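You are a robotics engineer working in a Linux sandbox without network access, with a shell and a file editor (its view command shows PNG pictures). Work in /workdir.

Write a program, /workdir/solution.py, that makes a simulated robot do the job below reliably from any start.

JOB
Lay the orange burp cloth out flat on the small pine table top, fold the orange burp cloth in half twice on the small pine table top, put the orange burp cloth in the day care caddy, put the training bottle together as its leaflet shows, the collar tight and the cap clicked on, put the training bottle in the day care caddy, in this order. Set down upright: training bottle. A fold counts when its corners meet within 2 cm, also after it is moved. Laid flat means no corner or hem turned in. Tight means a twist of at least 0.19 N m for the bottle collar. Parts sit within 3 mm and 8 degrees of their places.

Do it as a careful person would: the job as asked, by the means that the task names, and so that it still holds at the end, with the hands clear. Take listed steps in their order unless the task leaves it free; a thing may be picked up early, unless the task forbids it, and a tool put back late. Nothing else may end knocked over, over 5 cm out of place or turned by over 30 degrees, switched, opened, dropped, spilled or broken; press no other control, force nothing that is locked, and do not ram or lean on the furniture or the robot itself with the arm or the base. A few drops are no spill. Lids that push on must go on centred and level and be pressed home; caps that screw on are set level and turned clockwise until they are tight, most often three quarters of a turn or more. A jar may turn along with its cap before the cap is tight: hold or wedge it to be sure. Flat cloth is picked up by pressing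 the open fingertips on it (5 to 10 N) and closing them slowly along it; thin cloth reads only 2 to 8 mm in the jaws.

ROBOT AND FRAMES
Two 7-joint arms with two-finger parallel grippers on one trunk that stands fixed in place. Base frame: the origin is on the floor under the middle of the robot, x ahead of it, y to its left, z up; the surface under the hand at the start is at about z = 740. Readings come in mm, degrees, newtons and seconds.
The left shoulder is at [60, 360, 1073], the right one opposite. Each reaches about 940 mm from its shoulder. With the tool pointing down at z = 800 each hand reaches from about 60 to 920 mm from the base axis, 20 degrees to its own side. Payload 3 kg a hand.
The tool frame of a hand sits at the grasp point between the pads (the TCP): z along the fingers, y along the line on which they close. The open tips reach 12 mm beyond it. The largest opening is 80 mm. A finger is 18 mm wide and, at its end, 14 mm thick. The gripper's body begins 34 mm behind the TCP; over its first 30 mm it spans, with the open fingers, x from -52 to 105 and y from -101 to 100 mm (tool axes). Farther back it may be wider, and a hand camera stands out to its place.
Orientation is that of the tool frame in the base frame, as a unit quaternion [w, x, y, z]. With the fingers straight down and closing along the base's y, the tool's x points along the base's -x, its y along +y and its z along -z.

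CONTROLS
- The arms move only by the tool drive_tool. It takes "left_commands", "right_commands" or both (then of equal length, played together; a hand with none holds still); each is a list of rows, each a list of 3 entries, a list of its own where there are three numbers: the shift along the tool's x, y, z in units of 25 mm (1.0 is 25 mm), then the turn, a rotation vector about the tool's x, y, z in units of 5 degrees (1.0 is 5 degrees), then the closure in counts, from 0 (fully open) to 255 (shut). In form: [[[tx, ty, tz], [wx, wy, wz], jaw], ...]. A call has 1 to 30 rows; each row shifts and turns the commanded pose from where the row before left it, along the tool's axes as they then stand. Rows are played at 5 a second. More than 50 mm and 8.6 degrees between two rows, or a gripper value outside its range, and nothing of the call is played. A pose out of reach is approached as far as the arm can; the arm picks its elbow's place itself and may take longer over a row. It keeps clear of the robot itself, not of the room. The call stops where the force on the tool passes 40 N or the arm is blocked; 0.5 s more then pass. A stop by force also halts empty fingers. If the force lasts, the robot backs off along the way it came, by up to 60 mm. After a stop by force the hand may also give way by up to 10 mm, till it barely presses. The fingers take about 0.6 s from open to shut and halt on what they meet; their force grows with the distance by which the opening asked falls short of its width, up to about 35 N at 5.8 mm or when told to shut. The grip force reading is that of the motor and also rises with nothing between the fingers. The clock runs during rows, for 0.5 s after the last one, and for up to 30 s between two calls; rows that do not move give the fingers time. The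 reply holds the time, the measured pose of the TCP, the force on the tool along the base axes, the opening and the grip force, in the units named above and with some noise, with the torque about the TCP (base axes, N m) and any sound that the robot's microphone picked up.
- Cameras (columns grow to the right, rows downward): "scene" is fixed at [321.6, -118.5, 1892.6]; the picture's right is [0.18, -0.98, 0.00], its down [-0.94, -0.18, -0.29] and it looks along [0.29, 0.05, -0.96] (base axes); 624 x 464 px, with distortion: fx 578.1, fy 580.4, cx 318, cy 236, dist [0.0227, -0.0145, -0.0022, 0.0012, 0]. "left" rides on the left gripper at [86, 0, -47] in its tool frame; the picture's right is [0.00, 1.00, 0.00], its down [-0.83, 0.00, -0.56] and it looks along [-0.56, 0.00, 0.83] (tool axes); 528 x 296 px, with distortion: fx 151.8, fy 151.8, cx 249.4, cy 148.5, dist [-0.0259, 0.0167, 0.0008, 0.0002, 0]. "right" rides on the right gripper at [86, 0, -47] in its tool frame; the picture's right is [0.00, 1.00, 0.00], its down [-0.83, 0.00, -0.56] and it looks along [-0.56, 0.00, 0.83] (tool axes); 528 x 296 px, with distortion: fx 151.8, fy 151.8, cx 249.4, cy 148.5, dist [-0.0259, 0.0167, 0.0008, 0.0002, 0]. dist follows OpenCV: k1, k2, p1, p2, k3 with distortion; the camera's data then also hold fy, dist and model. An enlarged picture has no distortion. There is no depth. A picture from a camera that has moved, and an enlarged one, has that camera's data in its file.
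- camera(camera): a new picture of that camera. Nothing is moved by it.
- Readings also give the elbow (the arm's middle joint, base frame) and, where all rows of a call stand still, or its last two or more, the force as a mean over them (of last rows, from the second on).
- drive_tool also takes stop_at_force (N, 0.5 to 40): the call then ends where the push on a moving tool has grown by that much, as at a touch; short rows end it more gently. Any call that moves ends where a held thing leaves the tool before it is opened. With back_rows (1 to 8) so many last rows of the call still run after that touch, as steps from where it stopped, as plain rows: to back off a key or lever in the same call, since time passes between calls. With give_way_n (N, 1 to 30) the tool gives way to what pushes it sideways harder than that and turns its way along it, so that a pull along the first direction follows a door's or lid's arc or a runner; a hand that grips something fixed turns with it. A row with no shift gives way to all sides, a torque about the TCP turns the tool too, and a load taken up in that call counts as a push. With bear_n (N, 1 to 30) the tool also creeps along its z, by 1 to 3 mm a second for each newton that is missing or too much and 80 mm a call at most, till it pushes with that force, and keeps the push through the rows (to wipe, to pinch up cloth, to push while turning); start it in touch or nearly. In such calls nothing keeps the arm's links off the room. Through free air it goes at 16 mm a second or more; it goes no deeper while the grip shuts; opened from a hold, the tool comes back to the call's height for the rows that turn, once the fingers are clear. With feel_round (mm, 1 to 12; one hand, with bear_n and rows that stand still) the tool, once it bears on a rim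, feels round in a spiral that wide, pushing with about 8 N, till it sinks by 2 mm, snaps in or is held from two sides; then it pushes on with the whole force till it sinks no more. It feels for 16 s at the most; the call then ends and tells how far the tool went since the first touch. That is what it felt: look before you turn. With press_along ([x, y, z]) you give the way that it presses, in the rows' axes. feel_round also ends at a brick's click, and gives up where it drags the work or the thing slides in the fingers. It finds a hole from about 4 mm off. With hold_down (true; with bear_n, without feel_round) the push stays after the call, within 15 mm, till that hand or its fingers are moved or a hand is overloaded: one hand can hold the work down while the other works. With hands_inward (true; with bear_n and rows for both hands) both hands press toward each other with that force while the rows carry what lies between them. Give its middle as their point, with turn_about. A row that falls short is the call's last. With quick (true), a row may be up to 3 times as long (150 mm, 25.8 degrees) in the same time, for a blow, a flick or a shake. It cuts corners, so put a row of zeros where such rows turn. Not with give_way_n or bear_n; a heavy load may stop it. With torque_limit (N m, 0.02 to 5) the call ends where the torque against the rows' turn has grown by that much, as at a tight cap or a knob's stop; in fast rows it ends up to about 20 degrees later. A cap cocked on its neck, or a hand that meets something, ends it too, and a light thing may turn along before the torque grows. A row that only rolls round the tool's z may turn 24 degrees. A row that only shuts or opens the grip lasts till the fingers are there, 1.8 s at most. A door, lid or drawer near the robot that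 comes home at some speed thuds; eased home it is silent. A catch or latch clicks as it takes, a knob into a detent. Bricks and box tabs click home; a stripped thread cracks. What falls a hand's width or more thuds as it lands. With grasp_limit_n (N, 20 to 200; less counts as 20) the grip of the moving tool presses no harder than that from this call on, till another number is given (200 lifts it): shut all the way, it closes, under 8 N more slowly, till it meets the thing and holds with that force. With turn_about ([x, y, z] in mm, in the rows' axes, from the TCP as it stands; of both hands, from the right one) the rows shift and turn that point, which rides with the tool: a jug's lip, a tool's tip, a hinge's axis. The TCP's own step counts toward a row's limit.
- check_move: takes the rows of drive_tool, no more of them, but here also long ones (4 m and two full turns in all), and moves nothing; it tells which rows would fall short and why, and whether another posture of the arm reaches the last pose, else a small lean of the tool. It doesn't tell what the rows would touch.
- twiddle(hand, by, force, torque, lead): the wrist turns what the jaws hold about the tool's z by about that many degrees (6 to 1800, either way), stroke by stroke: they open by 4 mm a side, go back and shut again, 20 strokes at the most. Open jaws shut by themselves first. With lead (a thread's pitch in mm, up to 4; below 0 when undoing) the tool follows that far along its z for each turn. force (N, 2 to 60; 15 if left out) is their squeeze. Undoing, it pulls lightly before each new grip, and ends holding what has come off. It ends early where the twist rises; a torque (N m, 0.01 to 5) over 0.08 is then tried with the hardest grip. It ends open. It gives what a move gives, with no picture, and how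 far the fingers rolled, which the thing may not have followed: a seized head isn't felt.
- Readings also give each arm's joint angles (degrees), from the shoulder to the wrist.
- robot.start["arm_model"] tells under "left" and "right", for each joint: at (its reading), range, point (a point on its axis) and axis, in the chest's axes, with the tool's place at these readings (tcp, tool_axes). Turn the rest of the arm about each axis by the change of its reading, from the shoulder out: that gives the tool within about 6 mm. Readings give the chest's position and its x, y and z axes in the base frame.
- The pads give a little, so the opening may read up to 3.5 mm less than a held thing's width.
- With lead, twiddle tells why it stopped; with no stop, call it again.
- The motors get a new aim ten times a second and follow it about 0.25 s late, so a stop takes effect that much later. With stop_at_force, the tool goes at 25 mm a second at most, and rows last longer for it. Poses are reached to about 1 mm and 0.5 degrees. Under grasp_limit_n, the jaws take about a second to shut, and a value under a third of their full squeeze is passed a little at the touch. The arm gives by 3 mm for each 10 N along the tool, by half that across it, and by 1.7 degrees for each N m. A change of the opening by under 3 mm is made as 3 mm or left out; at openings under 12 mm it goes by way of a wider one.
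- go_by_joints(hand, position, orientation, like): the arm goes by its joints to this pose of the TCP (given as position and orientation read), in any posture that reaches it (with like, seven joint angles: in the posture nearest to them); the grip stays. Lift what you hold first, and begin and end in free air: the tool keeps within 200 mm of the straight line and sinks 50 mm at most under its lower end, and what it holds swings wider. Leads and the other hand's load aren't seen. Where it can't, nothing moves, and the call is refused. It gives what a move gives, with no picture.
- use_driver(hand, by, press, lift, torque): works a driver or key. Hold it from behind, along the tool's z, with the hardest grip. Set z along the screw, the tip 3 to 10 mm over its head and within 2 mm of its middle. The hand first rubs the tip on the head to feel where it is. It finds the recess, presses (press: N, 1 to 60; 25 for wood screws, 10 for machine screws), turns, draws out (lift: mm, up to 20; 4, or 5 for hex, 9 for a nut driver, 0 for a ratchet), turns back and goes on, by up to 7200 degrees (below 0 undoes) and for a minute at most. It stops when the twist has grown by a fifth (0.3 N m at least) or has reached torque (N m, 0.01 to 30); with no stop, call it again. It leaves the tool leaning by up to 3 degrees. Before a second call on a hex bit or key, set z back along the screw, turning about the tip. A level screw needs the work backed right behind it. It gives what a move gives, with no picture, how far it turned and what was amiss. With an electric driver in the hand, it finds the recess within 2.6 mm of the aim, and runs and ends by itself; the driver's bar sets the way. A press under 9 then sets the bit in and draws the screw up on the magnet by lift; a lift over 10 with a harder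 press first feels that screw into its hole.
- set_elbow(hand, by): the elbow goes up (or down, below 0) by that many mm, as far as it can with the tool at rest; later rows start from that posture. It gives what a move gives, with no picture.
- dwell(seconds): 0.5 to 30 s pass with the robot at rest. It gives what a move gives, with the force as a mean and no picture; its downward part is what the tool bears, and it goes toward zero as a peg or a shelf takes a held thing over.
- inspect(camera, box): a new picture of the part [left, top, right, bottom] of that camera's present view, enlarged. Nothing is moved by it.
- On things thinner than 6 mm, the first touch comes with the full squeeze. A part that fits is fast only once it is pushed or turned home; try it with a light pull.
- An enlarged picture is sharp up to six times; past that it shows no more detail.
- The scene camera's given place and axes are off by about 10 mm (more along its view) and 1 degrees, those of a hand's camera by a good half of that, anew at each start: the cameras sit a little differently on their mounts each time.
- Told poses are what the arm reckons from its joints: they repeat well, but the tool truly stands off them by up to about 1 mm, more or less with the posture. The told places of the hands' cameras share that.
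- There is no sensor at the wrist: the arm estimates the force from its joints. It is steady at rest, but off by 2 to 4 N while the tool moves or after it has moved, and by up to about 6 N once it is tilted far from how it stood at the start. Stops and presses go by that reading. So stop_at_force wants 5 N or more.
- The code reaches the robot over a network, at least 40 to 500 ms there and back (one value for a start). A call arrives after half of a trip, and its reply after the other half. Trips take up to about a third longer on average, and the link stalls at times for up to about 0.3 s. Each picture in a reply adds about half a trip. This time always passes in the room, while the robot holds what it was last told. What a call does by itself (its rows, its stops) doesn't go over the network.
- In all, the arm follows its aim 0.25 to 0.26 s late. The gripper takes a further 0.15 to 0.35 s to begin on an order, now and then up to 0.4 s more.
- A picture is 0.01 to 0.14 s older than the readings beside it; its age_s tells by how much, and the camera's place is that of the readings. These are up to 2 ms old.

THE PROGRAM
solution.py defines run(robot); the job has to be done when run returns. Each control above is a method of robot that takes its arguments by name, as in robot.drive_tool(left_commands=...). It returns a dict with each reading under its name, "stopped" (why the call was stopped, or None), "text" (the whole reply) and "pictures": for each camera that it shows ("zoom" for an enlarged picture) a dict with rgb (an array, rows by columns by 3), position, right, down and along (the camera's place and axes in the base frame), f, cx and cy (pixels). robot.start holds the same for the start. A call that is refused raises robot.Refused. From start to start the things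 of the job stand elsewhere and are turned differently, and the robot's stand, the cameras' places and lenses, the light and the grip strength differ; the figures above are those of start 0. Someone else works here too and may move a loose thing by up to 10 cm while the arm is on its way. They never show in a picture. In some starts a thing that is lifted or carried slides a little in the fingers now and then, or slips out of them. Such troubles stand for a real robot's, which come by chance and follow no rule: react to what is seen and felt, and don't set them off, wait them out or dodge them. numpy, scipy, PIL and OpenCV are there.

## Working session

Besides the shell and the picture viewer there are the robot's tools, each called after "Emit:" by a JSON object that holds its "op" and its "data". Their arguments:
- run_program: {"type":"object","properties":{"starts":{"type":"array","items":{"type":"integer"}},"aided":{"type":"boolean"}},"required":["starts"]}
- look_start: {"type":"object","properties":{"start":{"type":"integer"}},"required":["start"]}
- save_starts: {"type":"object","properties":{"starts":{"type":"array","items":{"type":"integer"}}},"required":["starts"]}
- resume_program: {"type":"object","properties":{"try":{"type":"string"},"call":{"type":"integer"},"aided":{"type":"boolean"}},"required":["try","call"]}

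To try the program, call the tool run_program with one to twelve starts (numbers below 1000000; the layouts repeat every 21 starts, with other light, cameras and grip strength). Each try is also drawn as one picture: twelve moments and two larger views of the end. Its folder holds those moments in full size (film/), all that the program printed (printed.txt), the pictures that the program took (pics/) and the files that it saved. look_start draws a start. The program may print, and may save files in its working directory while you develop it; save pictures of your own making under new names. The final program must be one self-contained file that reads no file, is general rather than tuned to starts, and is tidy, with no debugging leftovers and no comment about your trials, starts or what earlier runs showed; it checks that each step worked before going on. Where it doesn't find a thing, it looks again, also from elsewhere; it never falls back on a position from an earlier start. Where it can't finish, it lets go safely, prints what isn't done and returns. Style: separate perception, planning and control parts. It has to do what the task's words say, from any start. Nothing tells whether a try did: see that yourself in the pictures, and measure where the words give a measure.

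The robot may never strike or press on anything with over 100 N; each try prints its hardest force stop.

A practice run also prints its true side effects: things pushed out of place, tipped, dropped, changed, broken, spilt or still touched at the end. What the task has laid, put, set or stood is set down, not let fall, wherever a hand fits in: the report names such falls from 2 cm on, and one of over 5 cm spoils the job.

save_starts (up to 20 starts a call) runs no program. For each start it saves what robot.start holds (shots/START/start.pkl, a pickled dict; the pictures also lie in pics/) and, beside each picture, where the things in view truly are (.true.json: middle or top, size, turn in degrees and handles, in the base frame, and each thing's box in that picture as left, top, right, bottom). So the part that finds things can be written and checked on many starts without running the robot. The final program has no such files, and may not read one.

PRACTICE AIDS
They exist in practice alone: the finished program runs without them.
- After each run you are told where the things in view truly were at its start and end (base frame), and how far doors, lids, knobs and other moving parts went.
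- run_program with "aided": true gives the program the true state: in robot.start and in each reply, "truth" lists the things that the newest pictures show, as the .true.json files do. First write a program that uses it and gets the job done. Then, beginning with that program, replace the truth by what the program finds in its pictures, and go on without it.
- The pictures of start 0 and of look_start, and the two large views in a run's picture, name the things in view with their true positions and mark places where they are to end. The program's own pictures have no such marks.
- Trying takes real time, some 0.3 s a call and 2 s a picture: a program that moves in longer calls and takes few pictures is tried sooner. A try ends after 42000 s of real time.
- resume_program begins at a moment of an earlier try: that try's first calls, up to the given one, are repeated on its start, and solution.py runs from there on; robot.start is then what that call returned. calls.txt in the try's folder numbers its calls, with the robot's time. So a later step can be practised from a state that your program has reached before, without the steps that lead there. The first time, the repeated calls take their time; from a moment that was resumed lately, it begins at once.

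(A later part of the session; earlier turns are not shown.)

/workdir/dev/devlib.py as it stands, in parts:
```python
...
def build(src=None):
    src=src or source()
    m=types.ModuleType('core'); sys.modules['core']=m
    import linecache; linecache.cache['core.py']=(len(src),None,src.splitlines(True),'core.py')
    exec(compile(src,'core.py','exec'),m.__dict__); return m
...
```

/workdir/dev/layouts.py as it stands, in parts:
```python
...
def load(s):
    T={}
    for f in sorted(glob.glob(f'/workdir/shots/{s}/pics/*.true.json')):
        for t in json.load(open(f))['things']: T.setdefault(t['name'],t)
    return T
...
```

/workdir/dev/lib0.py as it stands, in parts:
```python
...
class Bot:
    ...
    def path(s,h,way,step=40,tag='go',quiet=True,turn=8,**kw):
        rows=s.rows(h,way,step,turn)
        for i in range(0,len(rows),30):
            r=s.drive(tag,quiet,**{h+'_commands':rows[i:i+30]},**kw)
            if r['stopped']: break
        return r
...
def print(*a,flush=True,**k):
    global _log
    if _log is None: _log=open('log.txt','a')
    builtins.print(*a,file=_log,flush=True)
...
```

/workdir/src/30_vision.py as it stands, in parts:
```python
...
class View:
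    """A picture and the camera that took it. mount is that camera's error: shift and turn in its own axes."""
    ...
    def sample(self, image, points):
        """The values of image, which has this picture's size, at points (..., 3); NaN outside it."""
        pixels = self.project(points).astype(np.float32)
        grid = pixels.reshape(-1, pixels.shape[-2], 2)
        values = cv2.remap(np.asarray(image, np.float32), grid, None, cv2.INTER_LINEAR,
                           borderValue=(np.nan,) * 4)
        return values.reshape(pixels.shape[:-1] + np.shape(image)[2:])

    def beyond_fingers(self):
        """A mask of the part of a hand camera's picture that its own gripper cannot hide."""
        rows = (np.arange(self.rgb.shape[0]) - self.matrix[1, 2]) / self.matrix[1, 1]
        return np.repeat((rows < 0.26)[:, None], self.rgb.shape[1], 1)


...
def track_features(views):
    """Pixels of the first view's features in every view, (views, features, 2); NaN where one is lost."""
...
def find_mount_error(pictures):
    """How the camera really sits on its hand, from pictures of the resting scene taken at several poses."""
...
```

Emit:
{"op": "run_program", "data": {"starts": [105,106,108,109,110,114,116,118,119,122,125,134], "aided": true}}

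```text
start 105: the program ran to its end; ended at 54 s after 46 calls; force stops 0; side effects: none; picture: runs/082_start105/film.png
truly, at the start (base frame, mm): orange burp cloth middle [529.0, -68.0, 751.0], its own corners [[441.0, -174.0, 741.0], [679.0, -225.0, 745.0], [620.0, 39.0, 741.0], [379.0, 89.0, 742.0]], 60% lying open; small pine table top top [710.0, -82.0, 740.0], turned 90.0 degrees; day caddy top [570.0, -395.0, 744.0], turned -90.0 degrees; training bottle middle [588.0, 118.0, 789.0], turned 34.0 degrees; name band middle [740.0, 122.0, 749.0], turned 53.0 degrees; handle ring middle [458.0, 172.0, 757.0], turned 69.0 degrees; air vent middle [418.0, 339.0, 751.0], turned -42.0 degrees; bottle nipple middle [567.0, 296.0, 758.0], turned 58.0 degrees; bottle collar middle [659.0, 233.0, 752.0], turned 110.0 degrees; travel cap middle [829.0, 279.0, 761.0], turned -152.0 degrees; day care caddy middle [570.0, -395.0, 770.0], turned -90.0 degrees; lemon bar middle [500.0, 483.0, 754.0], turned -89.0 degrees; chocolate chip blondie middle [610.0, 483.0, 754.0], turned -93.0 degrees; small baking sheet middle [555.0, 520.0, 746.0], turned -90.0 degrees; fudge brownie middle [500.0, 558.0, 754.0], turned -87.0 degrees; raspberry bar middle [610.0, 558.0, 754.0], turned -91.0 degrees
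truly, at the end (base frame, mm): orange burp cloth middle [529.0, -68.0, 751.0], its own corners [[441.0, -174.0, 741.0], [679.0, -225.0, 745.0], [620.0, 39.0, 741.0], [379.0, 89.0, 742.0]], 60% lying open; small pine table top top [710.0, -82.0, 740.0], turned 90.0 degrees; day caddy top [570.0, -395.0, 744.0], turned -90.0 degrees; training bottle middle [588.0, 118.0, 789.0], turned 34.0 degrees; name band middle [740.0, 122.0, 749.0], turned 53.0 degrees; handle ring middle [458.0, 172.0, 757.0], turned 69.0 degrees; air vent middle [418.0, 339.0, 751.0], turned -42.0 degrees; bottle nipple middle [567.0, 296.0, 758.0], turned 58.0 degrees; bottle collar middle [659.0, 233.0, 752.0], turned 110.0 degrees; travel cap middle [829.0, 279.0, 761.0], turned -152.0 degrees; chocolate chip blondie middle [610.0, 483.0, 754.0], turned -93.0 degrees; day care caddy middle [570.0, -395.0, 770.0], turned -90.0 degrees; bottle leaflet middle [922.0, -21.0, 873.0], turned -92.0 degrees; raspberry bar middle [610.0, 558.0, 754.0], turned -91.0 degrees; small baking sheet middle [555.0, 520.0, 746.0], turned -90.0 degrees; lemon bar middle [500.0, 483.0, 754.0], turned -89.0 degrees

start 106: the program ran to its end; ended at 49 s after 46 calls; force stops 0; side effects: none; picture: runs/082_start106/film.png
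truly, at the start (base frame, mm): orange burp cloth middle [664.0, -87.0, 751.0], its own corners [[559.0, -176.0, 741.0], [785.0, -268.0, 745.0], [772.0, 3.0, 741.0], [542.0, 93.0, 742.0]], 60% lying open; small pine table top top [760.0, -83.0, 740.0], turned 90.0 degrees; day caddy top [620.0, -395.0, 744.0], turned -90.0 degrees; training bottle middle [644.0, 123.0, 789.0], turned -90.0 degrees; name band middle [821.0, 211.0, 749.0], turned -139.0 degrees; handle ring middle [440.0, 296.0, 757.0], turned -94.0 degrees; air vent middle [556.0, 186.0, 751.0], turned -126.0 degrees; bottle nipple middle [464.0, 176.0, 758.0], turned -54.0 degrees; bottle collar middle [561.0, 299.0, 752.0], turned -146.0 degrees; travel cap middle [712.0, 296.0, 761.0], turned -85.0 degrees; day care caddy middle [620.0, -395.0, 770.0], turned -90.0 degrees; lemon bar middle [550.0, 483.0, 754.0], turned -89.0 degrees; chocolate chip blondie middle [660.0, 483.0, 754.0], turned -93.0 degrees
truly, at the end (base frame, mm): orange burp cloth middle [664.0, -87.0, 751.0], its own corners [[559.0, -176.0, 741.0], [785.0, -268.0, 745.0], [772.0, 3.0, 741.0], [542.0, 93.0, 742.0]], 60% lying open; small pine table top top [760.0, -83.0, 740.0], turned 90.0 degrees; day caddy top [620.0, -395.0, 744.0], turned -90.0 degrees; training bottle middle [644.0, 123.0, 789.0], turned -90.0 degrees; name band middle [821.0, 211.0, 749.0], turned -139.0 degrees; handle ring middle [440.0, 296.0, 757.0], turned -94.0 degrees; air vent middle [556.0, 186.0, 751.0], turned -126.0 degrees; bottle nipple middle [464.0, 176.0, 758.0], turned -54.0 degrees; bottle collar middle [561.0, 299.0, 752.0], turned -146.0 degrees; travel cap middle [712.0, 296.0, 761.0], turned -85.0 degrees; chocolate chip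 blondie middle [660.0, 483.0, 754.0], turned -93.0 degrees; lemon bar middle [550.0, 483.0, 754.0], turned -89.0 degrees; small baking sheet middle [605.0, 520.0, 746.0], turned -90.0 degrees; raspberry bar middle [660.0, 558.0, 754.0], turned -91.0 degrees; day care caddy middle [620.0, -395.0, 770.0], turned -90.0 degrees; fudge brownie middle [550.0, 558.0, 754.0], turned -87.0 degrees

start 108: the program ran to its end; ended at 64 s after 46 calls; force stops 0; side effects: none; picture: runs/082_start108/film.png
truly, at the start (base frame, mm): orange burp cloth middle [606.0, -146.0, 751.0], its own corners [[528.0, -259.0, 741.0], [770.0, -288.0, 746.0], [686.0, -30.0, 741.0], [441.0, -4.0, 742.0]], 60% lying open; small pine table top top [710.0, -132.0, 740.0], turned 90.0 degrees; day caddy top [570.0, -445.0, 744.0], turned -90.0 degrees; training bottle middle [756.0, 320.0, 789.0], turned 176.0 degrees; name band middle [693.0, 62.0, 749.0], turned -1.0 degrees; handle ring middle [422.0, 106.0, 757.0], turned 21.0 degrees; air vent middle [541.0, 259.0, 751.0], turned 96.0 degrees; bottle nipple middle [579.0, 53.0, 758.0], turned 32.0 degrees; bottle collar middle [608.0, 164.0, 752.0], turned 122.0 degrees; travel cap middle [701.0, 217.0, 761.0], turned -115.0 degrees; chocolate chip blondie middle [610.0, 433.0, 754.0], turned -93.0 degrees; lemon bar middle [500.0, 433.0, 754.0], turned -89.0 degrees; day care caddy middle [570.0, -445.0, 770.0], turned -90.0 degrees; small baking sheet middle [555.0, 470.0, 746.0], turned -90.0 degrees; raspberry bar middle [610.0, 508.0, 754.0], turned -91.0 degrees; fudge brownie middle [500.0, 508.0, 754.0], turned -87.0 degrees
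truly, at the end (base frame, mm): orange burp cloth middle [606.0, -146.0, 751.0], its own corners [[528.0, -259.0, 741.0], [770.0, -288.0, 746.0], [686.0, -30.0, 741.0], [441.0, -4.0, 742.0]], 60% lying open; small pine table top top [710.0, -132.0, 740.0], turned 90.0 degrees; day caddy top [570.0, -445.0, 744.0], turned -90.0 degrees; training bottle middle [756.0, 320.0, 789.0], turned 176.0 degrees; name band middle [693.0, 62.0, 749.0], turned -1.0 degrees; handle ring middle [422.0, 106.0, 757.0], turned 21.0 degrees; air vent middle [541.0, 259.0, 751.0], turned 96.0 degrees; bottle nipple middle [579.0, 53.0, 758.0], turned 32.0 degrees; bottle collar middle [608.0, 164.0, 752.0], turned 122.0 degrees; travel cap middle [701.0, 217.0, 761.0], turned -115.0 degrees; chocolate chip blondie middle [610.0, 433.0, 754.0], turned -93.0 degrees; lemon bar middle [500.0, 433.0, 754.0], turned -89.0 degrees; day care caddy middle [570.0, -445.0, 770.0], turned -90.0 degrees; small baking sheet middle [555.0, 470.0, 746.0], turned -90.0 degrees; raspberry bar middle [610.0, 508.0, 754.0], turned -91.0 degrees; fudge brownie middle [500.0, 508.0, 754.0], turned -87.0 degrees
truly, parts that move: brown pizza box inner wall turns from 90 (shut) to 0 (open) degrees: -0 at the start, -0 to -0 on the way, -0 at the end

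start 109: the program ran to its end; ended at 50 s after 46 calls; force stops 0; side effects: none; picture: runs/082_start109/film.png
truly, at the start (base frame, mm): orange burp cloth middle [623.0, -40.0, 751.0], its own corners [[555.0, -160.0, 741.0], [800.0, -166.0, 746.0], [693.0, 82.0, 741.0], [446.0, 86.0, 742.0]], 61% lying open; small pine table top top [760.0, -32.0, 740.0], turned 90.0 degrees; day caddy top [620.0, -345.0, 744.0], turned -90.0 degrees; training bottle middle [842.0, 304.0, 789.0], turned -81.0 degrees; name band middle [763.0, 166.0, 749.0], turned 35.0 degrees; handle ring middle [642.0, 328.0, 757.0], turned -68.0 degrees; air vent middle [482.0, 307.0, 751.0], turned 101.0 degrees; bottle nipple middle [440.0, 165.0, 758.0], turned -83.0 degrees; bottle collar middle [658.0, 170.0, 752.0], turned 126.0 degrees; travel cap middle [746.0, 332.0, 761.0], turned -84.0 degrees; day care caddy middle [620.0, -345.0, 770.0], turned -90.0 degrees; chocolate chip blondie middle [660.0, 533.0, 754.0], turned -93.0 degrees; lemon bar middle [550.0, 533.0, 754.0], turned -89.0 degrees; small baking sheet middle [605.0, 570.0, 746.0], turned -90.0 degrees; raspberry bar middle [660.0, 608.0, 754.0], turned -91.0 degrees; fudge brownie middle [550.0, 608.0, 754.0], turned -87.0 degrees
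truly, at the end (base frame, mm): orange burp cloth middle [623.0, -40.0, 751.0], its own corners [[555.0, -160.0, 741.0], [800.0, -166.0, 746.0], [693.0, 82.0, 741.0], [446.0, 86.0, 742.0]], 61% lying open; small pine table top top [760.0, -32.0, 740.0], turned 90.0 degrees; day caddy top [620.0, -345.0, 744.0], turned -90.0 degrees; training bottle middle [842.0, 304.0, 789.0], turned -81.0 degrees; name band middle [763.0, 166.0, 749.0], turned 35.0 degrees; handle ring middle [642.0, 328.0, 757.0], turned -68.0 degrees; air vent middle [482.0, 307.0, 751.0], turned 101.0 degrees; bottle nipple middle [440.0, 165.0, 758.0], turned -83.0 degrees; bottle collar middle [658.0, 170.0, 752.0], turned 126.0 degrees; travel cap middle [746.0, 332.0, 761.0], turned -84.0 degrees; chocolate chip blondie middle [660.0, 533.0, 754.0], turned -93.0 degrees; lemon bar middle [550.0, 533.0, 754.0], turned -89.0 degrees; small baking sheet middle [605.0, 570.0, 746.0], turned -90.0 degrees; day care caddy middle [620.0, -345.0, 770.0], turned -90.0 degrees; raspberry bar middle [660.0, 608.0, 754.0], turned -91.0 degrees; fudge brownie middle [550.0, 608.0, 754.0], turned -87.0 degrees

start 110: the program ran to its end; ended at 47 s after 46 calls; force stops 0; side effects: none; picture: runs/082_start110/film.png
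truly, at the start (base frame, mm): orange burp cloth middle [485.0, -97.0, 751.0], its own corners [[389.0, -194.0, 741.0], [624.0, -265.0, 746.0], [583.0, 4.0, 741.0], [345.0, 69.0, 742.0]], 61% lying open; small pine table top top [610.0, -82.0, 740.0], turned 90.0 degrees; day caddy top [470.0, -395.0, 744.0], turned -90.0 degrees; training bottle middle [489.0, 293.0, 789.0], turned 127.0 degrees; name band middle [617.0, 69.0, 749.0], turned -101.0 degrees; handle ring middle [346.0, 198.0, 757.0], turned -93.0 degrees; air vent middle [348.0, 321.0, 751.0], turned 83.0 degrees; bottle nipple middle [476.0, 174.0, 758.0], turned 34.0 degrees; bottle collar middle [698.0, 290.0, 752.0], turned -43.0 degrees; travel cap middle [695.0, 205.0, 761.0], turned -86.0 degrees; day care caddy middle [470.0, -395.0, 770.0], turned -90.0 degrees
truly, at the end (base frame, mm): orange burp cloth middle [485.0, -97.0, 751.0], its own corners [[389.0, -194.0, 741.0], [624.0, -265.0, 746.0], [583.0, 4.0, 741.0], [345.0, 69.0, 742.0]], 61% lying open; small pine table top top [610.0, -82.0, 740.0], turned 90.0 degrees; day caddy top [470.0, -395.0, 744.0], turned -90.0 degrees; training bottle middle [489.0, 293.0, 789.0], turned 127.0 degrees; name band middle [617.0, 69.0, 749.0], turned -101.0 degrees; handle ring middle [346.0, 198.0, 757.0], turned -93.0 degrees; air vent middle [348.0, 321.0, 751.0], turned 83.0 degrees; bottle nipple middle [476.0, 174.0, 758.0], turned 34.0 degrees; bottle collar middle [698.0, 290.0, 752.0], turned -43.0 degrees; travel cap middle [695.0, 205.0, 761.0], turned -86.0 degrees; day care caddy middle [470.0, -395.0, 770.0], turned -90.0 degrees; bottle leaflet middle [849.0, 17.0, 873.0], turned -88.0 degrees; chocolate chip blondie middle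 [510.0, 483.0, 754.0], turned -93.0 degrees; lemon bar middle [400.0, 483.0, 754.0], turned -89.0 degrees; small baking sheet middle [455.0, 520.0, 746.0], turned -90.0 degrees; raspberry bar middle [510.0, 558.0, 754.0], turned -91.0 degrees

start 114: the program ran to its end; ended at 50 s after 46 calls; force stops 0; side effects: none; picture: runs/082_start114/film.png
truly, at the start (base frame, mm): orange burp cloth middle [661.0, -59.0, 751.0], its own corners [[574.0, -165.0, 741.0], [816.0, -211.0, 746.0], [749.0, 51.0, 741.0], [506.0, 94.0, 742.0]], 60% lying open; small pine table top top [760.0, -32.0, 740.0], turned 90.0 degrees; day caddy top [620.0, -345.0, 744.0], turned -90.0 degrees; training bottle middle [651.0, 219.0, 789.0], turned -147.0 degrees; name band middle [780.0, 233.0, 749.0], turned 75.0 degrees; handle ring middle [484.0, 297.0, 757.0], turned 98.0 degrees; air vent middle [543.0, 184.0, 751.0], turned 139.0 degrees; bottle nipple middle [569.0, 342.0, 758.0], turned -83.0 degrees; bottle collar middle [666.0, 343.0, 752.0], turned -113.0 degrees; travel cap middle [861.0, 368.0, 761.0], turned 97.0 degrees; day care caddy middle [620.0, -345.0, 770.0], turned -90.0 degrees; bottle leaflet middle [953.0, -88.0, 873.0], turned -101.0 degrees
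truly, at the end (base frame, mm): orange burp cloth middle [661.0, -59.0, 751.0], its own corners [[574.0, -165.0, 741.0], [816.0, -211.0, 746.0], [749.0, 51.0, 741.0], [506.0, 94.0, 742.0]], 60% lying open; small pine table top top [760.0, -32.0, 740.0], turned 90.0 degrees; day caddy top [620.0, -345.0, 744.0], turned -90.0 degrees; training bottle middle [651.0, 219.0, 789.0], turned -147.0 degrees; name band middle [780.0, 233.0, 749.0], turned 75.0 degrees; handle ring middle [484.0, 297.0, 757.0], turned 98.0 degrees; air vent middle [543.0, 184.0, 751.0], turned 139.0 degrees; bottle nipple middle [569.0, 342.0, 758.0], turned -83.0 degrees; bottle collar middle [666.0, 343.0, 752.0], turned -113.0 degrees; travel cap middle [861.0, 368.0, 761.0], turned 97.0 degrees; chocolate chip blondie middle [660.0, 533.0, 754.0], turned -93.0 degrees; day care caddy middle [620.0, -345.0, 770.0], turned -90.0 degrees; raspberry bar middle [660.0, 608.0, 754.0], turned -91.0 degrees; small baking sheet middle [605.0, 570.0, 746.0], turned -90.0 degrees; lemon bar middle [550.0, 533.0, 754.0], turned -89.0 degrees; fudge brownie middle [550.0, 608.0, 754.0], turned -87.0 degrees

start 116: the program ran to its end; ended at 60 s after 46 calls; force stops 0; side effects: none; picture: runs/082_start116/film.png
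truly, at the start (base frame, mm): orange burp cloth middle [462.0, -102.0, 751.0], its own corners [[378.0, -211.0, 741.0], [620.0, -252.0, 746.0], [548.0, 9.0, 741.0], [304.0, 48.0, 742.0]], 61% lying open; small pine table top top [610.0, -82.0, 740.0], turned 90.0 degrees; day caddy top [470.0, -395.0, 744.0], turned -90.0 degrees; training bottle middle [324.0, 375.0, 789.0], turned -84.0 degrees; name band middle [615.0, 84.0, 749.0], turned -51.0 degrees; handle ring middle [320.0, 225.0, 757.0], turned 69.0 degrees; air vent middle [414.0, 267.0, 751.0], turned 94.0 degrees; bottle nipple middle [486.0, 169.0, 758.0], turned -80.0 degrees; bottle collar middle [490.0, 271.0, 752.0], turned 68.0 degrees; travel cap middle [630.0, 255.0, 761.0], turned -151.0 degrees; bottle leaflet middle [813.0, -128.0, 873.0], turned -88.0 degrees; day care caddy middle [470.0, -395.0, 770.0], turned -90.0 degrees; chocolate chip blondie middle [510.0, 483.0, 754.0], turned -93.0 degrees; lemon bar middle [400.0, 483.0, 754.0], turned -89.0 degrees
truly, at the end (base frame, mm): orange burp cloth middle [462.0, -102.0, 751.0], its own corners [[378.0, -211.0, 741.0], [620.0, -252.0, 746.0], [548.0, 9.0, 741.0], [304.0, 48.0, 742.0]], 61% lying open; small pine table top top [610.0, -82.0, 740.0], turned 90.0 degrees; day caddy top [470.0, -395.0, 744.0], turned -90.0 degrees; training bottle middle [324.0, 375.0, 789.0], turned -84.0 degrees; name band middle [615.0, 84.0, 749.0], turned -51.0 degrees; handle ring middle [320.0, 225.0, 757.0], turned 69.0 degrees; air vent middle [414.0, 267.0, 751.0], turned 94.0 degrees; bottle nipple middle [486.0, 169.0, 758.0], turned -80.0 degrees; bottle collar middle [490.0, 271.0, 752.0], turned 68.0 degrees; travel cap middle [630.0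, 255.0, 761.0], turned -151.0 degrees; chocolate chip blondie middle [510.0, 483.0, 754.0], turned -93.0 degrees; day care caddy middle [470.0, -395.0, 770.0], turned -90.0 degrees; lemon bar middle [400.0, 483.0, 754.0], turned -89.0 degrees; small baking sheet middle [455.0, 520.0, 746.0], turned -90.0 degrees; raspberry bar middle [510.0, 558.0, 754.0], turned -91.0 degrees; fudge brownie middle [400.0, 558.0, 754.0], turned -87.0 degrees
truly, parts that move: brown pizza box inner wall turns from 90 (shut) to 0 (open) degrees: -0 at the start, -0 to -0 on the way, -0 at the end

start 118: the program ran to its end; ended at 73 s after 46 calls; force stops 0; side effects: none; picture: runs/082_start118/film.png
truly, at the start (base frame, mm): orange burp cloth middle [556.0, -43.0, 751.0], its own corners [[452.0, -134.0, 744.0], [684.0, -219.0, 746.0], [660.0, 51.0, 741.0], [428.0, 133.0, 742.0]], 60% lying open; small pine table top top [710.0, -32.0, 740.0], turned 90.0 degrees; day caddy top [570.0, -345.0, 744.0], turned -90.0 degrees; training bottle middle [569.0, 264.0, 789.0], turned -131.0 degrees; name band middle [652.0, 155.0, 749.0], turned -127.0 degrees; handle ring middle [458.0, 305.0, 757.0], turned -78.0 degrees; air vent middle [766.0, 267.0, 751.0], turned -74.0 degrees; bottle nipple middle [493.0, 175.0, 758.0], turned -95.0 degrees; bottle collar middle [600.0, 369.0, 752.0], turned 12.0 degrees; travel cap middle [763.0, 345.0, 761.0], turned -23.0 degrees; chocolate chip blondie middle [610.0, 533.0, 754.0], turned -93.0 degrees; lemon bar middle [500.0, 533.0, 754.0], turned -89.0 degrees; day care caddy middle [570.0, -345.0, 770.0], turned -90.0 degrees; small baking sheet middle [555.0, 570.0, 746.0], turned -90.0 degrees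; raspberry bar middle [610.0, 608.0, 754.0], turned -91.0 degrees; fudge brownie middle [500.0, 608.0, 754.0], turned -87.0 degrees
truly, at the end (base frame, mm): orange burp cloth middle [556.0, -43.0, 751.0], its own corners [[452.0, -134.0, 744.0], [684.0, -219.0, 746.0], [660.0, 51.0, 741.0], [428.0, 133.0, 742.0]], 60% lying open; small pine table top top [710.0, -32.0, 740.0], turned 90.0 degrees; day caddy top [570.0, -345.0, 744.0], turned -90.0 degrees; training bottle middle [569.0, 264.0, 789.0], turned -131.0 degrees; name band middle [652.0, 155.0, 749.0], turned -127.0 degrees; handle ring middle [458.0, 305.0, 757.0], turned -78.0 degrees; air vent middle [766.0, 267.0, 751.0], turned -74.0 degrees; bottle nipple middle [493.0, 175.0, 758.0], turned -95.0 degrees; bottle collar middle [600.0, 369.0, 752.0], turned 12.0 degrees; travel cap middle [763.0, 345.0, 761.0], turned -23.0 degrees; chocolate chip blondie middle [610.0, 533.0, 754.0], turned -93.0 degrees; day care caddy middle [570.0, -345.0, 770.0], turned -90.0 degrees; lemon bar middle [500.0, 533.0, 754.0], turned -89.0 degrees; small baking sheet middle [555.0, 570.0, 746.0], turned -90.0 degrees; raspberry bar middle [610.0, 608.0, 754.0], turned -91.0 degrees; fudge brownie middle [500.0, 608.0, 754.0], turned -87.0 degrees

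start 119: the program ran to its end; ended at 48 s after 46 calls; force stops 0; side effects: none; picture: runs/082_start119/film.png
truly, at the start (base frame, mm): orange burp cloth middle [629.0, -56.0, 751.0], its own corners [[536.0, -158.0, 741.0], [773.0, -219.0, 746.0], [724.0, 47.0, 741.0], [485.0, 107.0, 742.0]], 61% lying open; small pine table top top [710.0, -83.0, 740.0], turned 90.0 degrees; day caddy top [570.0, -395.0, 744.0], turned -90.0 degrees; training bottle middle [846.0, 275.0, 789.0], turned 49.0 degrees; name band middle [564.0, 142.0, 749.0], turned 95.0 degrees; handle ring middle [457.0, 260.0, 757.0], turned -81.0 degrees; air vent middle [543.0, 219.0, 751.0], turned -109.0 degrees; bottle nipple middle [411.0, 132.0, 758.0], turned -76.0 degrees; bottle collar middle [728.0, 118.0, 752.0], turned 86.0 degrees; travel cap middle [735.0, 285.0, 761.0], turned 0.0 degrees; lemon bar middle [500.0, 483.0, 754.0], turned -89.0 degrees; day care caddy middle [570.0, -395.0, 770.0], turned -90.0 degrees; chocolate chip blondie middle [610.0, 483.0, 754.0], turned -93.0 degrees; small baking sheet middle [555.0, 520.0, 746.0], turned -90.0 degrees; fudge brownie middle [500.0, 558.0, 754.0], turned -87.0 degrees; bottle leaflet middle [881.0, -146.0, 873.0], turned -92.0 degrees
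truly, at the end (base frame, mm): orange burp cloth middle [629.0, -56.0, 751.0], its own corners [[536.0, -158.0, 741.0], [773.0, -219.0, 746.0], [724.0, 47.0, 741.0], [485.0, 107.0, 742.0]], 61% lying open; small pine table top top [710.0, -83.0, 740.0], turned 90.0 degrees; day caddy top [570.0, -395.0, 744.0], turned -90.0 degrees; training bottle middle [846.0, 275.0, 789.0], turned 49.0 degrees; name band middle [564.0, 142.0, 749.0], turned 95.0 degrees; handle ring middle [457.0, 260.0, 757.0], turned -81.0 degrees; air vent middle [543.0, 219.0, 751.0], turned -109.0 degrees; bottle nipple middle [411.0, 132.0, 758.0], turned -76.0 degrees; bottle collar middle [728.0, 118.0, 752.0], turned 86.0 degrees; travel cap middle [735.0, 285.0, 761.0], turned 0.0 degrees; chocolate chip blondie middle [610.0, 483.0, 754.0], turned -93.0 degrees; day care caddy middle [570.0, -395.0, 770.0], turned -90.0 degrees; lemon bar middle [500.0, 483.0, 754.0], turned -89.0 degrees; small baking sheet middle [555.0, 520.0, 746.0], turned -90.0 degrees; raspberry bar middle [610.0, 558.0, 754.0], turned -91.0 degrees; fudge brownie middle [500.0, 558.0, 754.0], turned -87.0 degrees

start 122: the program ran to its end; ended at 65 s after 46 calls; force stops 0; side effects: none; picture: runs/082_start122/film.png
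truly, at the start (base frame, mm): orange burp cloth middle [599.0, -58.0, 751.0], its own corners [[517.0, -168.0, 741.0], [760.0, -204.0, 746.0], [682.0, 55.0, 741.0], [438.0, 88.0, 742.0]], 60% lying open; small pine table top top [710.0, -32.0, 740.0], turned 90.0 degrees; day caddy top [570.0, -345.0, 744.0], turned -90.0 degrees; training bottle middle [622.0, 214.0, 789.0], turned 67.0 degrees; name band middle [742.0, 233.0, 749.0], turned -68.0 degrees; handle ring middle [391.0, 377.0, 757.0], turned 31.0 degrees; air vent middle [411.0, 252.0, 751.0], turned -122.0 degrees; bottle nipple middle [876.0, 249.0, 758.0], turned -173.0 degrees; bottle collar middle [511.0, 201.0, 752.0], turned 62.0 degrees; travel cap middle [571.0, 375.0, 761.0], turned 60.0 degrees; day care caddy middle [570.0, -345.0, 770.0], turned -90.0 degrees; lemon bar middle [500.0, 533.0, 754.0], turned -89.0 degrees; chocolate chip blondie middle [610.0, 533.0, 754.0], turned -93.0 degrees; small baking sheet middle [555.0, 570.0, 746.0], turned -90.0 degrees; fudge brownie middle [500.0, 608.0, 754.0], turned -87.0 degrees; raspberry bar middle [610.0, 608.0, 754.0], turned -91.0 degrees
truly, at the end (base frame, mm): orange burp cloth middle [599.0, -58.0, 751.0], its own corners [[517.0, -168.0, 741.0], [760.0, -204.0, 746.0], [682.0, 55.0, 741.0], [438.0, 88.0, 742.0]], 60% lying open; small pine table top top [710.0, -32.0, 740.0], turned 90.0 degrees; day caddy top [570.0, -345.0, 744.0], turned -90.0 degrees; training bottle middle [622.0, 214.0, 789.0], turned 67.0 degrees; name band middle [742.0, 233.0, 749.0], turned -68.0 degrees; handle ring middle [391.0, 377.0, 757.0], turned 31.0 degrees; air vent middle [411.0, 252.0, 751.0], turned -122.0 degrees; bottle nipple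 middle [876.0, 249.0, 758.0], turned -173.0 degrees; bottle collar middle [511.0, 201.0, 752.0], turned 62.0 degrees; travel cap middle [571.0, 375.0, 761.0], turned 60.0 degrees; lemon bar middle [500.0, 533.0, 754.0], turned -89.0 degrees; chocolate chip blondie middle [610.0, 533.0, 754.0], turned -93.0 degrees; small baking sheet middle [555.0, 570.0, 746.0], turned -90.0 degrees; fudge brownie middle [500.0, 608.0, 754.0], turned -87.0 degrees; day care caddy middle [570.0, -345.0, 770.0], turned -90.0 degrees; raspberry bar middle [610.0, 608.0, 754.0], turned -91.0 degrees

start 125: the program ran to its end; ended at 48 s after 46 calls; force stops 0; side effects: none; picture: runs/082_start125/film.png
truly, at the start (base frame, mm): orange burp cloth middle [495.0, -150.0, 751.0], its own corners [[394.0, -243.0, 741.0], [629.0, -320.0, 744.0], [597.0, -52.0, 741.0], [361.0, 22.0, 742.0]], 61% lying open; small pine table top top [660.0, -133.0, 740.0], turned 90.0 degrees; day caddy top [520.0, -445.0, 744.0], turned -90.0 degrees; training bottle middle [531.0, 114.0, 789.0], turned 40.0 degrees; name band middle [636.0, 301.0, 749.0], turned -3.0 degrees; handle ring middle [411.0, 173.0, 757.0], turned 125.0 degrees; air vent middle [464.0, 328.0, 751.0], turned 31.0 degrees; bottle nipple middle [535.0, 222.0, 758.0], turned 61.0 degrees; bottle collar middle [640.0, 193.0, 752.0], turned 113.0 degrees; travel cap middle [796.0, 252.0, 761.0], turned 17.0 degrees; chocolate chip blondie middle [560.0, 432.0, 754.0], turned -93.0 degrees; lemon bar middle [450.0, 432.0, 754.0], turned -89.0 degrees; small baking sheet middle [505.0, 470.0, 746.0], turned -90.0 degrees; raspberry bar middle [560.0, 507.0, 754.0], turned -91.0 degrees; fudge brownie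 middle [450.0, 507.0, 754.0], turned -87.0 degrees; day care caddy middle [520.0, -445.0, 770.0], turned -90.0 degrees
truly, at the end (base frame, mm): orange burp cloth middle [495.0, -150.0, 751.0], its own corners [[394.0, -243.0, 741.0], [629.0, -320.0, 744.0], [597.0, -52.0, 741.0], [361.0, 22.0, 742.0]], 61% lying open; small pine table top top [660.0, -133.0, 740.0], turned 90.0 degrees; day caddy top [520.0, -445.0, 744.0], turned -90.0 degrees; training bottle middle [531.0, 114.0, 789.0], turned 40.0 degrees; name band middle [636.0, 301.0, 749.0], turned -3.0 degrees; handle ring middle [411.0, 173.0, 757.0], turned 125.0 degrees; air vent middle [464.0, 328.0, 751.0], turned 31.0 degrees; bottle nipple middle [535.0, 222.0, 758.0], turned 61.0 degrees; bottle collar middle [640.0, 193.0, 752.0], turned 113.0 degrees; travel cap middle [796.0, 252.0, 761.0], turned 17.0 degrees; chocolate chip blondie middle [560.0, 432.0, 754.0], turned -93.0 degrees; day care caddy middle [520.0, -445.0, 770.0], turned -90.0 degrees; raspberry bar middle [560.0, 507.0, 754.0], turned -91.0 degrees; small baking sheet middle [505.0, 470.0, 746.0], turned -90.0 degrees; lemon bar middle [450.0, 432.0, 754.0], turned -89.0 degrees; fudge brownie middle [450.0, 507.0, 754.0], turned -87.0 degrees

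start 134: the program ran to its end; ended at 57 s after 46 calls; force stops 0; side effects: none; picture: runs/082_start134/film.png
truly, at the start (base frame, mm): orange burp cloth middle [720.0, -158.0, 751.0], its own corners [[638.0, -267.0, 741.0], [879.0, -307.0, 746.0], [805.0, -46.0, 741.0], [561.0, -9.0, 742.0]], 60% lying open; small pine table top top [810.0, -132.0, 740.0], turned 90.0 degrees; day caddy top [670.0, -445.0, 744.0], turned -90.0 degrees; training bottle middle [792.0, 252.0, 789.0], turned -177.0 degrees; name band middle [716.0, 109.0, 749.0], turned 138.0 degrees; handle ring middle [508.0, 159.0, 757.0], turned -93.0 degrees; air vent middle [553.0, 281.0, 751.0], turned 30.0 degrees; bottle nipple middle [613.0, 128.0, 758.0], turned 6.0 degrees; bottle collar middle [646.0, 211.0, 752.0], turned -45.0 degrees; travel cap middle [815.0, 132.0, 761.0], turned 134.0 degrees; lemon bar middle [600.0, 433.0, 754.0], turned -89.0 degrees; chocolate chip blondie middle [710.0, 433.0, 754.0], turned -93.0 degrees; day care caddy middle [670.0, -445.0, 770.0], turned -90.0 degrees; small baking sheet middle [655.0, 470.0, 746.0], turned -90.0 degrees; fudge brownie middle [600.0, 508.0, 754.0], turned -87.0 degrees; raspberry bar middle [710.0, 508.0, 754.0], turned -91.0 degrees
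truly, at the end (base frame, mm): orange burp cloth middle [720.0, -158.0, 751.0], its own corners [[638.0, -267.0, 741.0], [879.0, -307.0, 746.0], [805.0, -46.0, 741.0], [561.0, -9.0, 742.0]], 60% lying open; small pine table top top [810.0, -132.0, 740.0], turned 90.0 degrees; day caddy top [670.0, -445.0, 744.0], turned -90.0 degrees; training bottle middle [792.0, 252.0, 789.0], turned -177.0 degrees; name band middle [716.0, 109.0, 749.0], turned 138.0 degrees; handle ring middle [508.0, 159.0, 757.0], turned -93.0 degrees; air vent middle [553.0, 281.0, 751.0], turned 30.0 degrees; bottle nipple middle [613.0, 128.0, 758.0], turned 6.0 degrees; bottle collar middle [646.0, 211.0, 752.0], turned -45.0 degrees; travel cap middle [815.0, 132.0, 761.0], turned 134.0 degrees; chocolate chip blondie middle [710.0, 433.0, 754.0], turned -93.0 degrees; day care caddy middle [670.0, -445.0, 770.0], turned -90.0 degrees; lemon bar middle [600.0, 433.0, 754.0], turned -89.0 degrees; bottle leaflet middle [995.0, -149.0, 873.0], turned -94.0 degrees; small baking sheet middle [655.0, 470.0, 746.0], turned -90.0 degrees
```

```bash
cd /workdir; mkdir -p data; for d in runs/08[12]_start*; do cp $d/data.pkl data/${d##*start}.pkl; done; cat > dev/t_cal.py <<'EOF'
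from devlib import *
K=build(); globals().update({k:v for k,v in K.__dict__.items() if not k.startswith('__')})
out={}
for f in sorted(glob.glob('/workdir/data/[0-9]*.pkl')):
    D=pickle.load(open(f,'rb')); s=int(os.path.basename(f)[:-4])
    for h in (LEFT,RIGHT):
        pics=[D['pics'][f'cal{i}{h}'] for i in range(5)]; t=time.time()
        m=find_mount_error(pics); t=time.time()-t
        m2=find_mount_error([pics[i] for i in (2,1,3,0,4)])
        tr=track_features([View(p) for p in pics]); n=np.isfinite(tr[...,0]).sum(1)
        print(s,h[0],np.array2string(m,precision=2),'alt diff',np.array2string(m2-m,precision=2),n,'%.1fs'%t); out[s,h]=m
pickle.dump(out,open('/workdir/data/mounts.pk','wb'))
EOF
cd dev; python3 t_cal.py
```

```text
102 l [ 2.54  8.24  6.32 -0.5  -0.38 -0.34] alt diff [ 4.84  0.92 -2.53  0.01  0.65  0.18] [99 46 33 43 63] 0.2s
102 r [-3.45  9.06  2.75 -1.06 -0.62 -0.21] alt diff [ 4.79  0.86 -1.66  0.    0.66  0.13] [185  74  40  77  52] 0.2s
105 l [-6.65  3.18  6.07 -0.98 -1.13 -0.49] alt diff [10.71 -6.08 -0.73  0.79  1.68  0.1 ] [198 102  57  82  42] 0.2s
105 r [  5.04 -13.36   0.03   1.75   0.09  -0.51] alt diff [-5.07 12.82  0.06 -1.97 -0.41  0.42] [287 119  69 128  53] 0.2s
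106 l [  9.62   4.76 -10.36  -0.49   1.54   0.48] alt diff [-14.89  -8.85   1.61   1.07  -2.01  -0.66] [271 141  64 110  50] 0.2s
106 r [16.21 16.01 -4.53 -1.73  1.65  1.48] alt diff [ -8.71 -20.45  -0.59   2.3   -0.84  -1.3 ] [309 132  53 138  34] 0.2s
107 l [12.27  0.84 10.93  0.17  0.87  0.29] alt diff [-14.84   0.3  -12.87   0.43  -1.14  -0.86] [350 206  62 171  25] 0.3s
107 r [-19.56 -39.77   4.83   2.13  -0.78  -1.17] alt diff [14.84 50.8   5.94 -3.33  0.21  1.34] [338 180  73 196  33] 0.2s
108 l [-1.17  0.6  -0.31 -0.13  0.57  0.1 ] alt diff [10.68 -3.16 -8.73  0.49  0.09 -0.35] [232 118  72  71  48] 0.2s
108 r [10.44  9.82  3.48 -0.6   0.64  0.37] alt diff [-5.14 -8.34  0.14  1.01 -0.61 -0.41] [353 127  81 103  60] 1.0s
109 l [ 11.08  -7.14 -11.38   0.79   0.83   0.04] alt diff [-6.71  6.77  1.1  -1.01 -0.96  0.08] [303 140  62 112  57] 0.2s
109 r [ 4.43  0.67  3.37 -0.24 -0.46  0.33] alt diff [-16.41   3.67  -4.55  -0.69  -0.89  -0.33] [463 181  83 174  50] 0.3s
110 l [-6.46  0.88 -5.85  0.4  -0.32 -0.21] alt diff [ 0.89 -2.98  0.93  0.36  0.09  0.04] [106  32  60  52  59] 0.2s
110 r [ 6.45  7.53  0.2  -0.12  0.31 -0.69] alt diff [ 1.96  5.03  0.89 -0.68  0.14  0.22] [110  72  52  42  46] 0.2s
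114 l [12.6   5.78 -1.05 -0.49  0.67  0.14] alt diff [-6.47 -0.5   1.63 -0.01 -0.9  -0.16] [287 152  59 126  40] 0.2s
114 r [-5.68 15.68 -0.8  -1.89 -0.64  0.11] alt diff [ 7.57 -4.3  -2.7   0.71  1.05 -0.03] [272 136  48 151  25] 0.3s
116 l [11.21  1.35 -1.64  0.13  0.16  0.35] alt diff [-1.57 -0.68  0.4   0.08 -0.22 -0.05] [98 37 57 40 59] 0.2s
116 r [ 9.53  4.48 -1.54 -0.    0.37  0.5 ] alt diff [ 2.84  0.37 -1.07 -0.03  0.38  0.12] [100  61  58  39  44] 0.2s
118 l [-0.   -0.14  0.66  0.    0.08 -0.29] alt diff [-0.82 -0.15 -1.77  0.18 -0.42  0.51] [233 104  66  69  47] 1.1s
118 r [-5.87 12.6  11.37 -1.49 -0.71 -0.04] alt diff [12.11  3.3  -3.05 -0.39  1.83  0.54] [257 119  65 132  44] 0.2s
119 l [-10.18   4.76  -7.44   0.12  -1.13  -0.17] alt diff [ 9.24 -4.2   5.45 -0.08  1.23  0.21] [253 117  67  84  52] 0.3s
119 r [13.2   4.67 -9.1  -0.24  1.27  0.86] alt diff [-14.42  -4.53   5.27  -0.34  -1.5   -0.51] [252  99  58 110  49] 0.2s
121 l [ 0.3  10.96  4.62 -0.87 -0.03  0.48] alt diff [ 1.07 -0.21 -1.59  0.08  0.18  0.01] [229 111  71 112  60] 0.2s
121 r [-13.58   4.25   1.2   -0.65  -1.77   0.11] alt diff [ 6.68 -4.29 -6.01  0.7   1.17  0.03] [268 107  62 116  45] 0.2s
122 l [ 7.3   5.45  5.09 -0.2  -0.05  0.51] alt diff [-5.53 -5.04 -7.    0.87 -1.21 -0.22] [229 117  62 100  63] 0.2s
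122 r [ 4.7  -2.08  1.76 -0.32 -1.27 -0.21] alt diff [-14.59 -14.18  -6.56   2.53   0.78  -1.  ] [316 117  68 119  43] 0.2s
125 l [-1.47 -0.43  2.23  0.06  0.54 -0.18] alt diff [-7.29  0.51  5.3  -0.21 -1.11 -0.14] [212 104  89  88  71] 1.1s
125 r [ 2.83  9.9   9.95 -0.67 -0.85  0.35] alt diff [ -1.91  -8.34 -11.56   1.52  -0.05  -0.57] [143  68  37  67  35] 0.2s
134 l [-14.63  -3.41  15.37  -0.    -2.1   -0.45] alt diff [ 2.96 -2.18  2.09  0.22  0.39  0.12] [377 219  68 179  32] 0.2s
134 r [ 4.73 12.6  -7.08 -0.46  0.63  0.19] alt diff [ -6.21 -11.49   7.75   1.01  -0.82  -0.48] [488 220 121 226  60] 0.3s
```

```bash
cd /workdir/dev; cat > t_col.py <<'EOF'
from devlib import *
K=build(); globals().update({k:v for k,v in K.__dict__.items() if not k.startswith('__')})
import matplotlib; matplotlib.use('Agg'); import matplotlib.pyplot as plt
fig,ax=plt.subplots(1,3,figsize=(18,6.5))
cols={'training bottle':'grey','name band':'red','handle ring':'green','air vent':'blue','bottle nipple':'gold','bottle collar':'purple','travel cap':'pink','cloth':'darkorange','caddy':'c','wood':'k','floor':'brown','white':'silver'}
def uvl(rgb): l=np.log(rgb.astype(float)+6); return np.stack([l[...,0]-l[...,1],l[...,2]-l[...,1],l[...,1]],-1)
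rs=np.random.RandomState(0)
for f in sorted(glob.glob('/workdir/data/[0-9]*.pkl')):
    D=pickle.load(open(f,'rb')); T=D['truth']; c=np.array(T['small pine table top']['top'])
    for tag in ('cal0left','cal0right','partsz0','partsz1'):
        V=View(D['pics'][tag]); I=uvl(V.rgb); I[~V.beyond_fingers()]=np.nan
        def S(P): x=V.sample(I,np.array(P,float)); return x[np.isfinite(x[:,0])]
        W=S(c+np.c_[rs.uniform(-345,50,400),rs.uniform(130,450,400),np.zeros(400)]); w=np.median(W,0)
        sets={'wood':W[:25]}
        if tag.startswith('cal'):
            sets['cloth']=S(np.array(T['orange burp cloth']['centre'])+np.c_[rs.uniform(-70,70,20),rs.uniform(-80,80,20),np.zeros(20)])
            sets['caddy']=S(c+np.c_[rs.uniform(-290,0,15),rs.uniform(-400,-230,15),np.zeros(15)+60])
            sets['floor']=S(c+np.c_[rs.uniform(-480,-375,15),rs.uniform(-300,300,15),np.zeros(15)])
            sets['white']=S(c+np.c_[rs.uniform(0,100,5),rs.uniform(480,500,5),np.zeros(5)])
        else:
            for n,r in (('training bottle',15),('name band',31),('handle ring',26),('air vent',8),('bottle nipple',8),('bottle collar',22),('travel cap',10)):
                a=rs.uniform(0,6.3,6); sets[n]=S(np.array(T[n]['centre'])*[1,1,n!='handle ring']+np.c_[r*np.cos(a),r*np.sin(a),np.zeros(6)+744*(n=='handle ring')])
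        ax[2].plot(w[0],w[1],'ko')
        for n,x in sets.items():
            ax[0].plot(x[:,0]-w[0],x[:,1]-w[1],'.',ms=2.5,color=cols[n]); ax[1].plot(x[:,1]-w[1],x[:,2]-w[2],'.',ms=2.5,color=cols[n])
            if n in('floor','cloth','caddy','white'): ax[2].plot(x[:,0],x[:,1],'.',ms=2,color=cols[n])
ax[0].set_title('du,dv'); ax[1].set_title('dv,dl'); ax[2].set_title('abs u,v')
for a in ax: a.grid()
plt.tight_layout(); plt.savefig('/workdir/view/a.png',dpi=85)
EOF
python3 t_col.py
```

```text
Traceback (most recent call last):
  File "/workdir/dev/t_col.py", line 3, in <module>
    import matplotlib; matplotlib.use('Agg'); import matplotlib.pyplot as plt
    ^^^^^^^^^^^^^^^^^
ModuleNotFoundError: No module named 'matplotlib'
```

View /workdir/view/a.png

```text
The path /workdir/view/a.png does not exist. Please provide a valid path.
```

```bash
cd /workdir/dev; cat > plot.py <<'EOF'
import numpy as np,cv2
from PIL import ImageColor
class Ax:
    def __init__(s,xr,yr,title,step=0.25,n=520):
        s.im=np.full((n,n,3),255,np.uint8); s.xr,s.yr,s.n=xr,yr,n
        for v in np.arange(-5,5,step):
            x,y=s.px(v,v); c=(120,)*3 if abs(v)<1e-6 else (225,)*3
            cv2.line(s.im,(int(x),0),(int(x),n),c); cv2.line(s.im,(0,int(y)),(n,int(y)),c)
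            cv2.putText(s.im,'%.2f'%v,(int(x)-14,n-4),0,.3,(0,0,0)); cv2.putText(s.im,'%.2f'%v,(2,int(y)),0,.3,(0,0,0))
        cv2.putText(s.im,title,(40,15),0,.5,(0,0,0))
    def px(s,x,y): return (np.array(x)-s.xr[0])/(s.xr[1]-s.xr[0])*s.n,(s.yr[1]-np.array(y))/(s.yr[1]-s.yr[0])*s.n
    def plot(s,x,y,*a,color='black',ms=3):
        c=ImageColor.getrgb({'k':'black','c':'cyan'}.get(color,color))[::-1]
        for u,v in zip(*map(np.atleast_1d,s.px(x,y))): cv2.circle(s.im,(int(u),int(v)),1 if ms<3 else 3,c,-1)
EOF
sed -i "s/^import matplotlib.*/from plot import Ax/; s/^fig,ax=.*/ax=[Ax((-.9,1.5),(-1,1.5),'du,dv'),Ax((-1,1.5),(-2,.5),'dv,dl'),Ax((-.4,1),(-1.1,.4),'abs u,v')]/; /^ax\[0\].set_title/d; /^for a in ax/d; s#^plt.tight.*#cv2.imwrite('/workdir/view/a.png',np.hstack([a.im for a in ax]))#" t_col.py; python3 t_col.py
```

```text
(no output)
```

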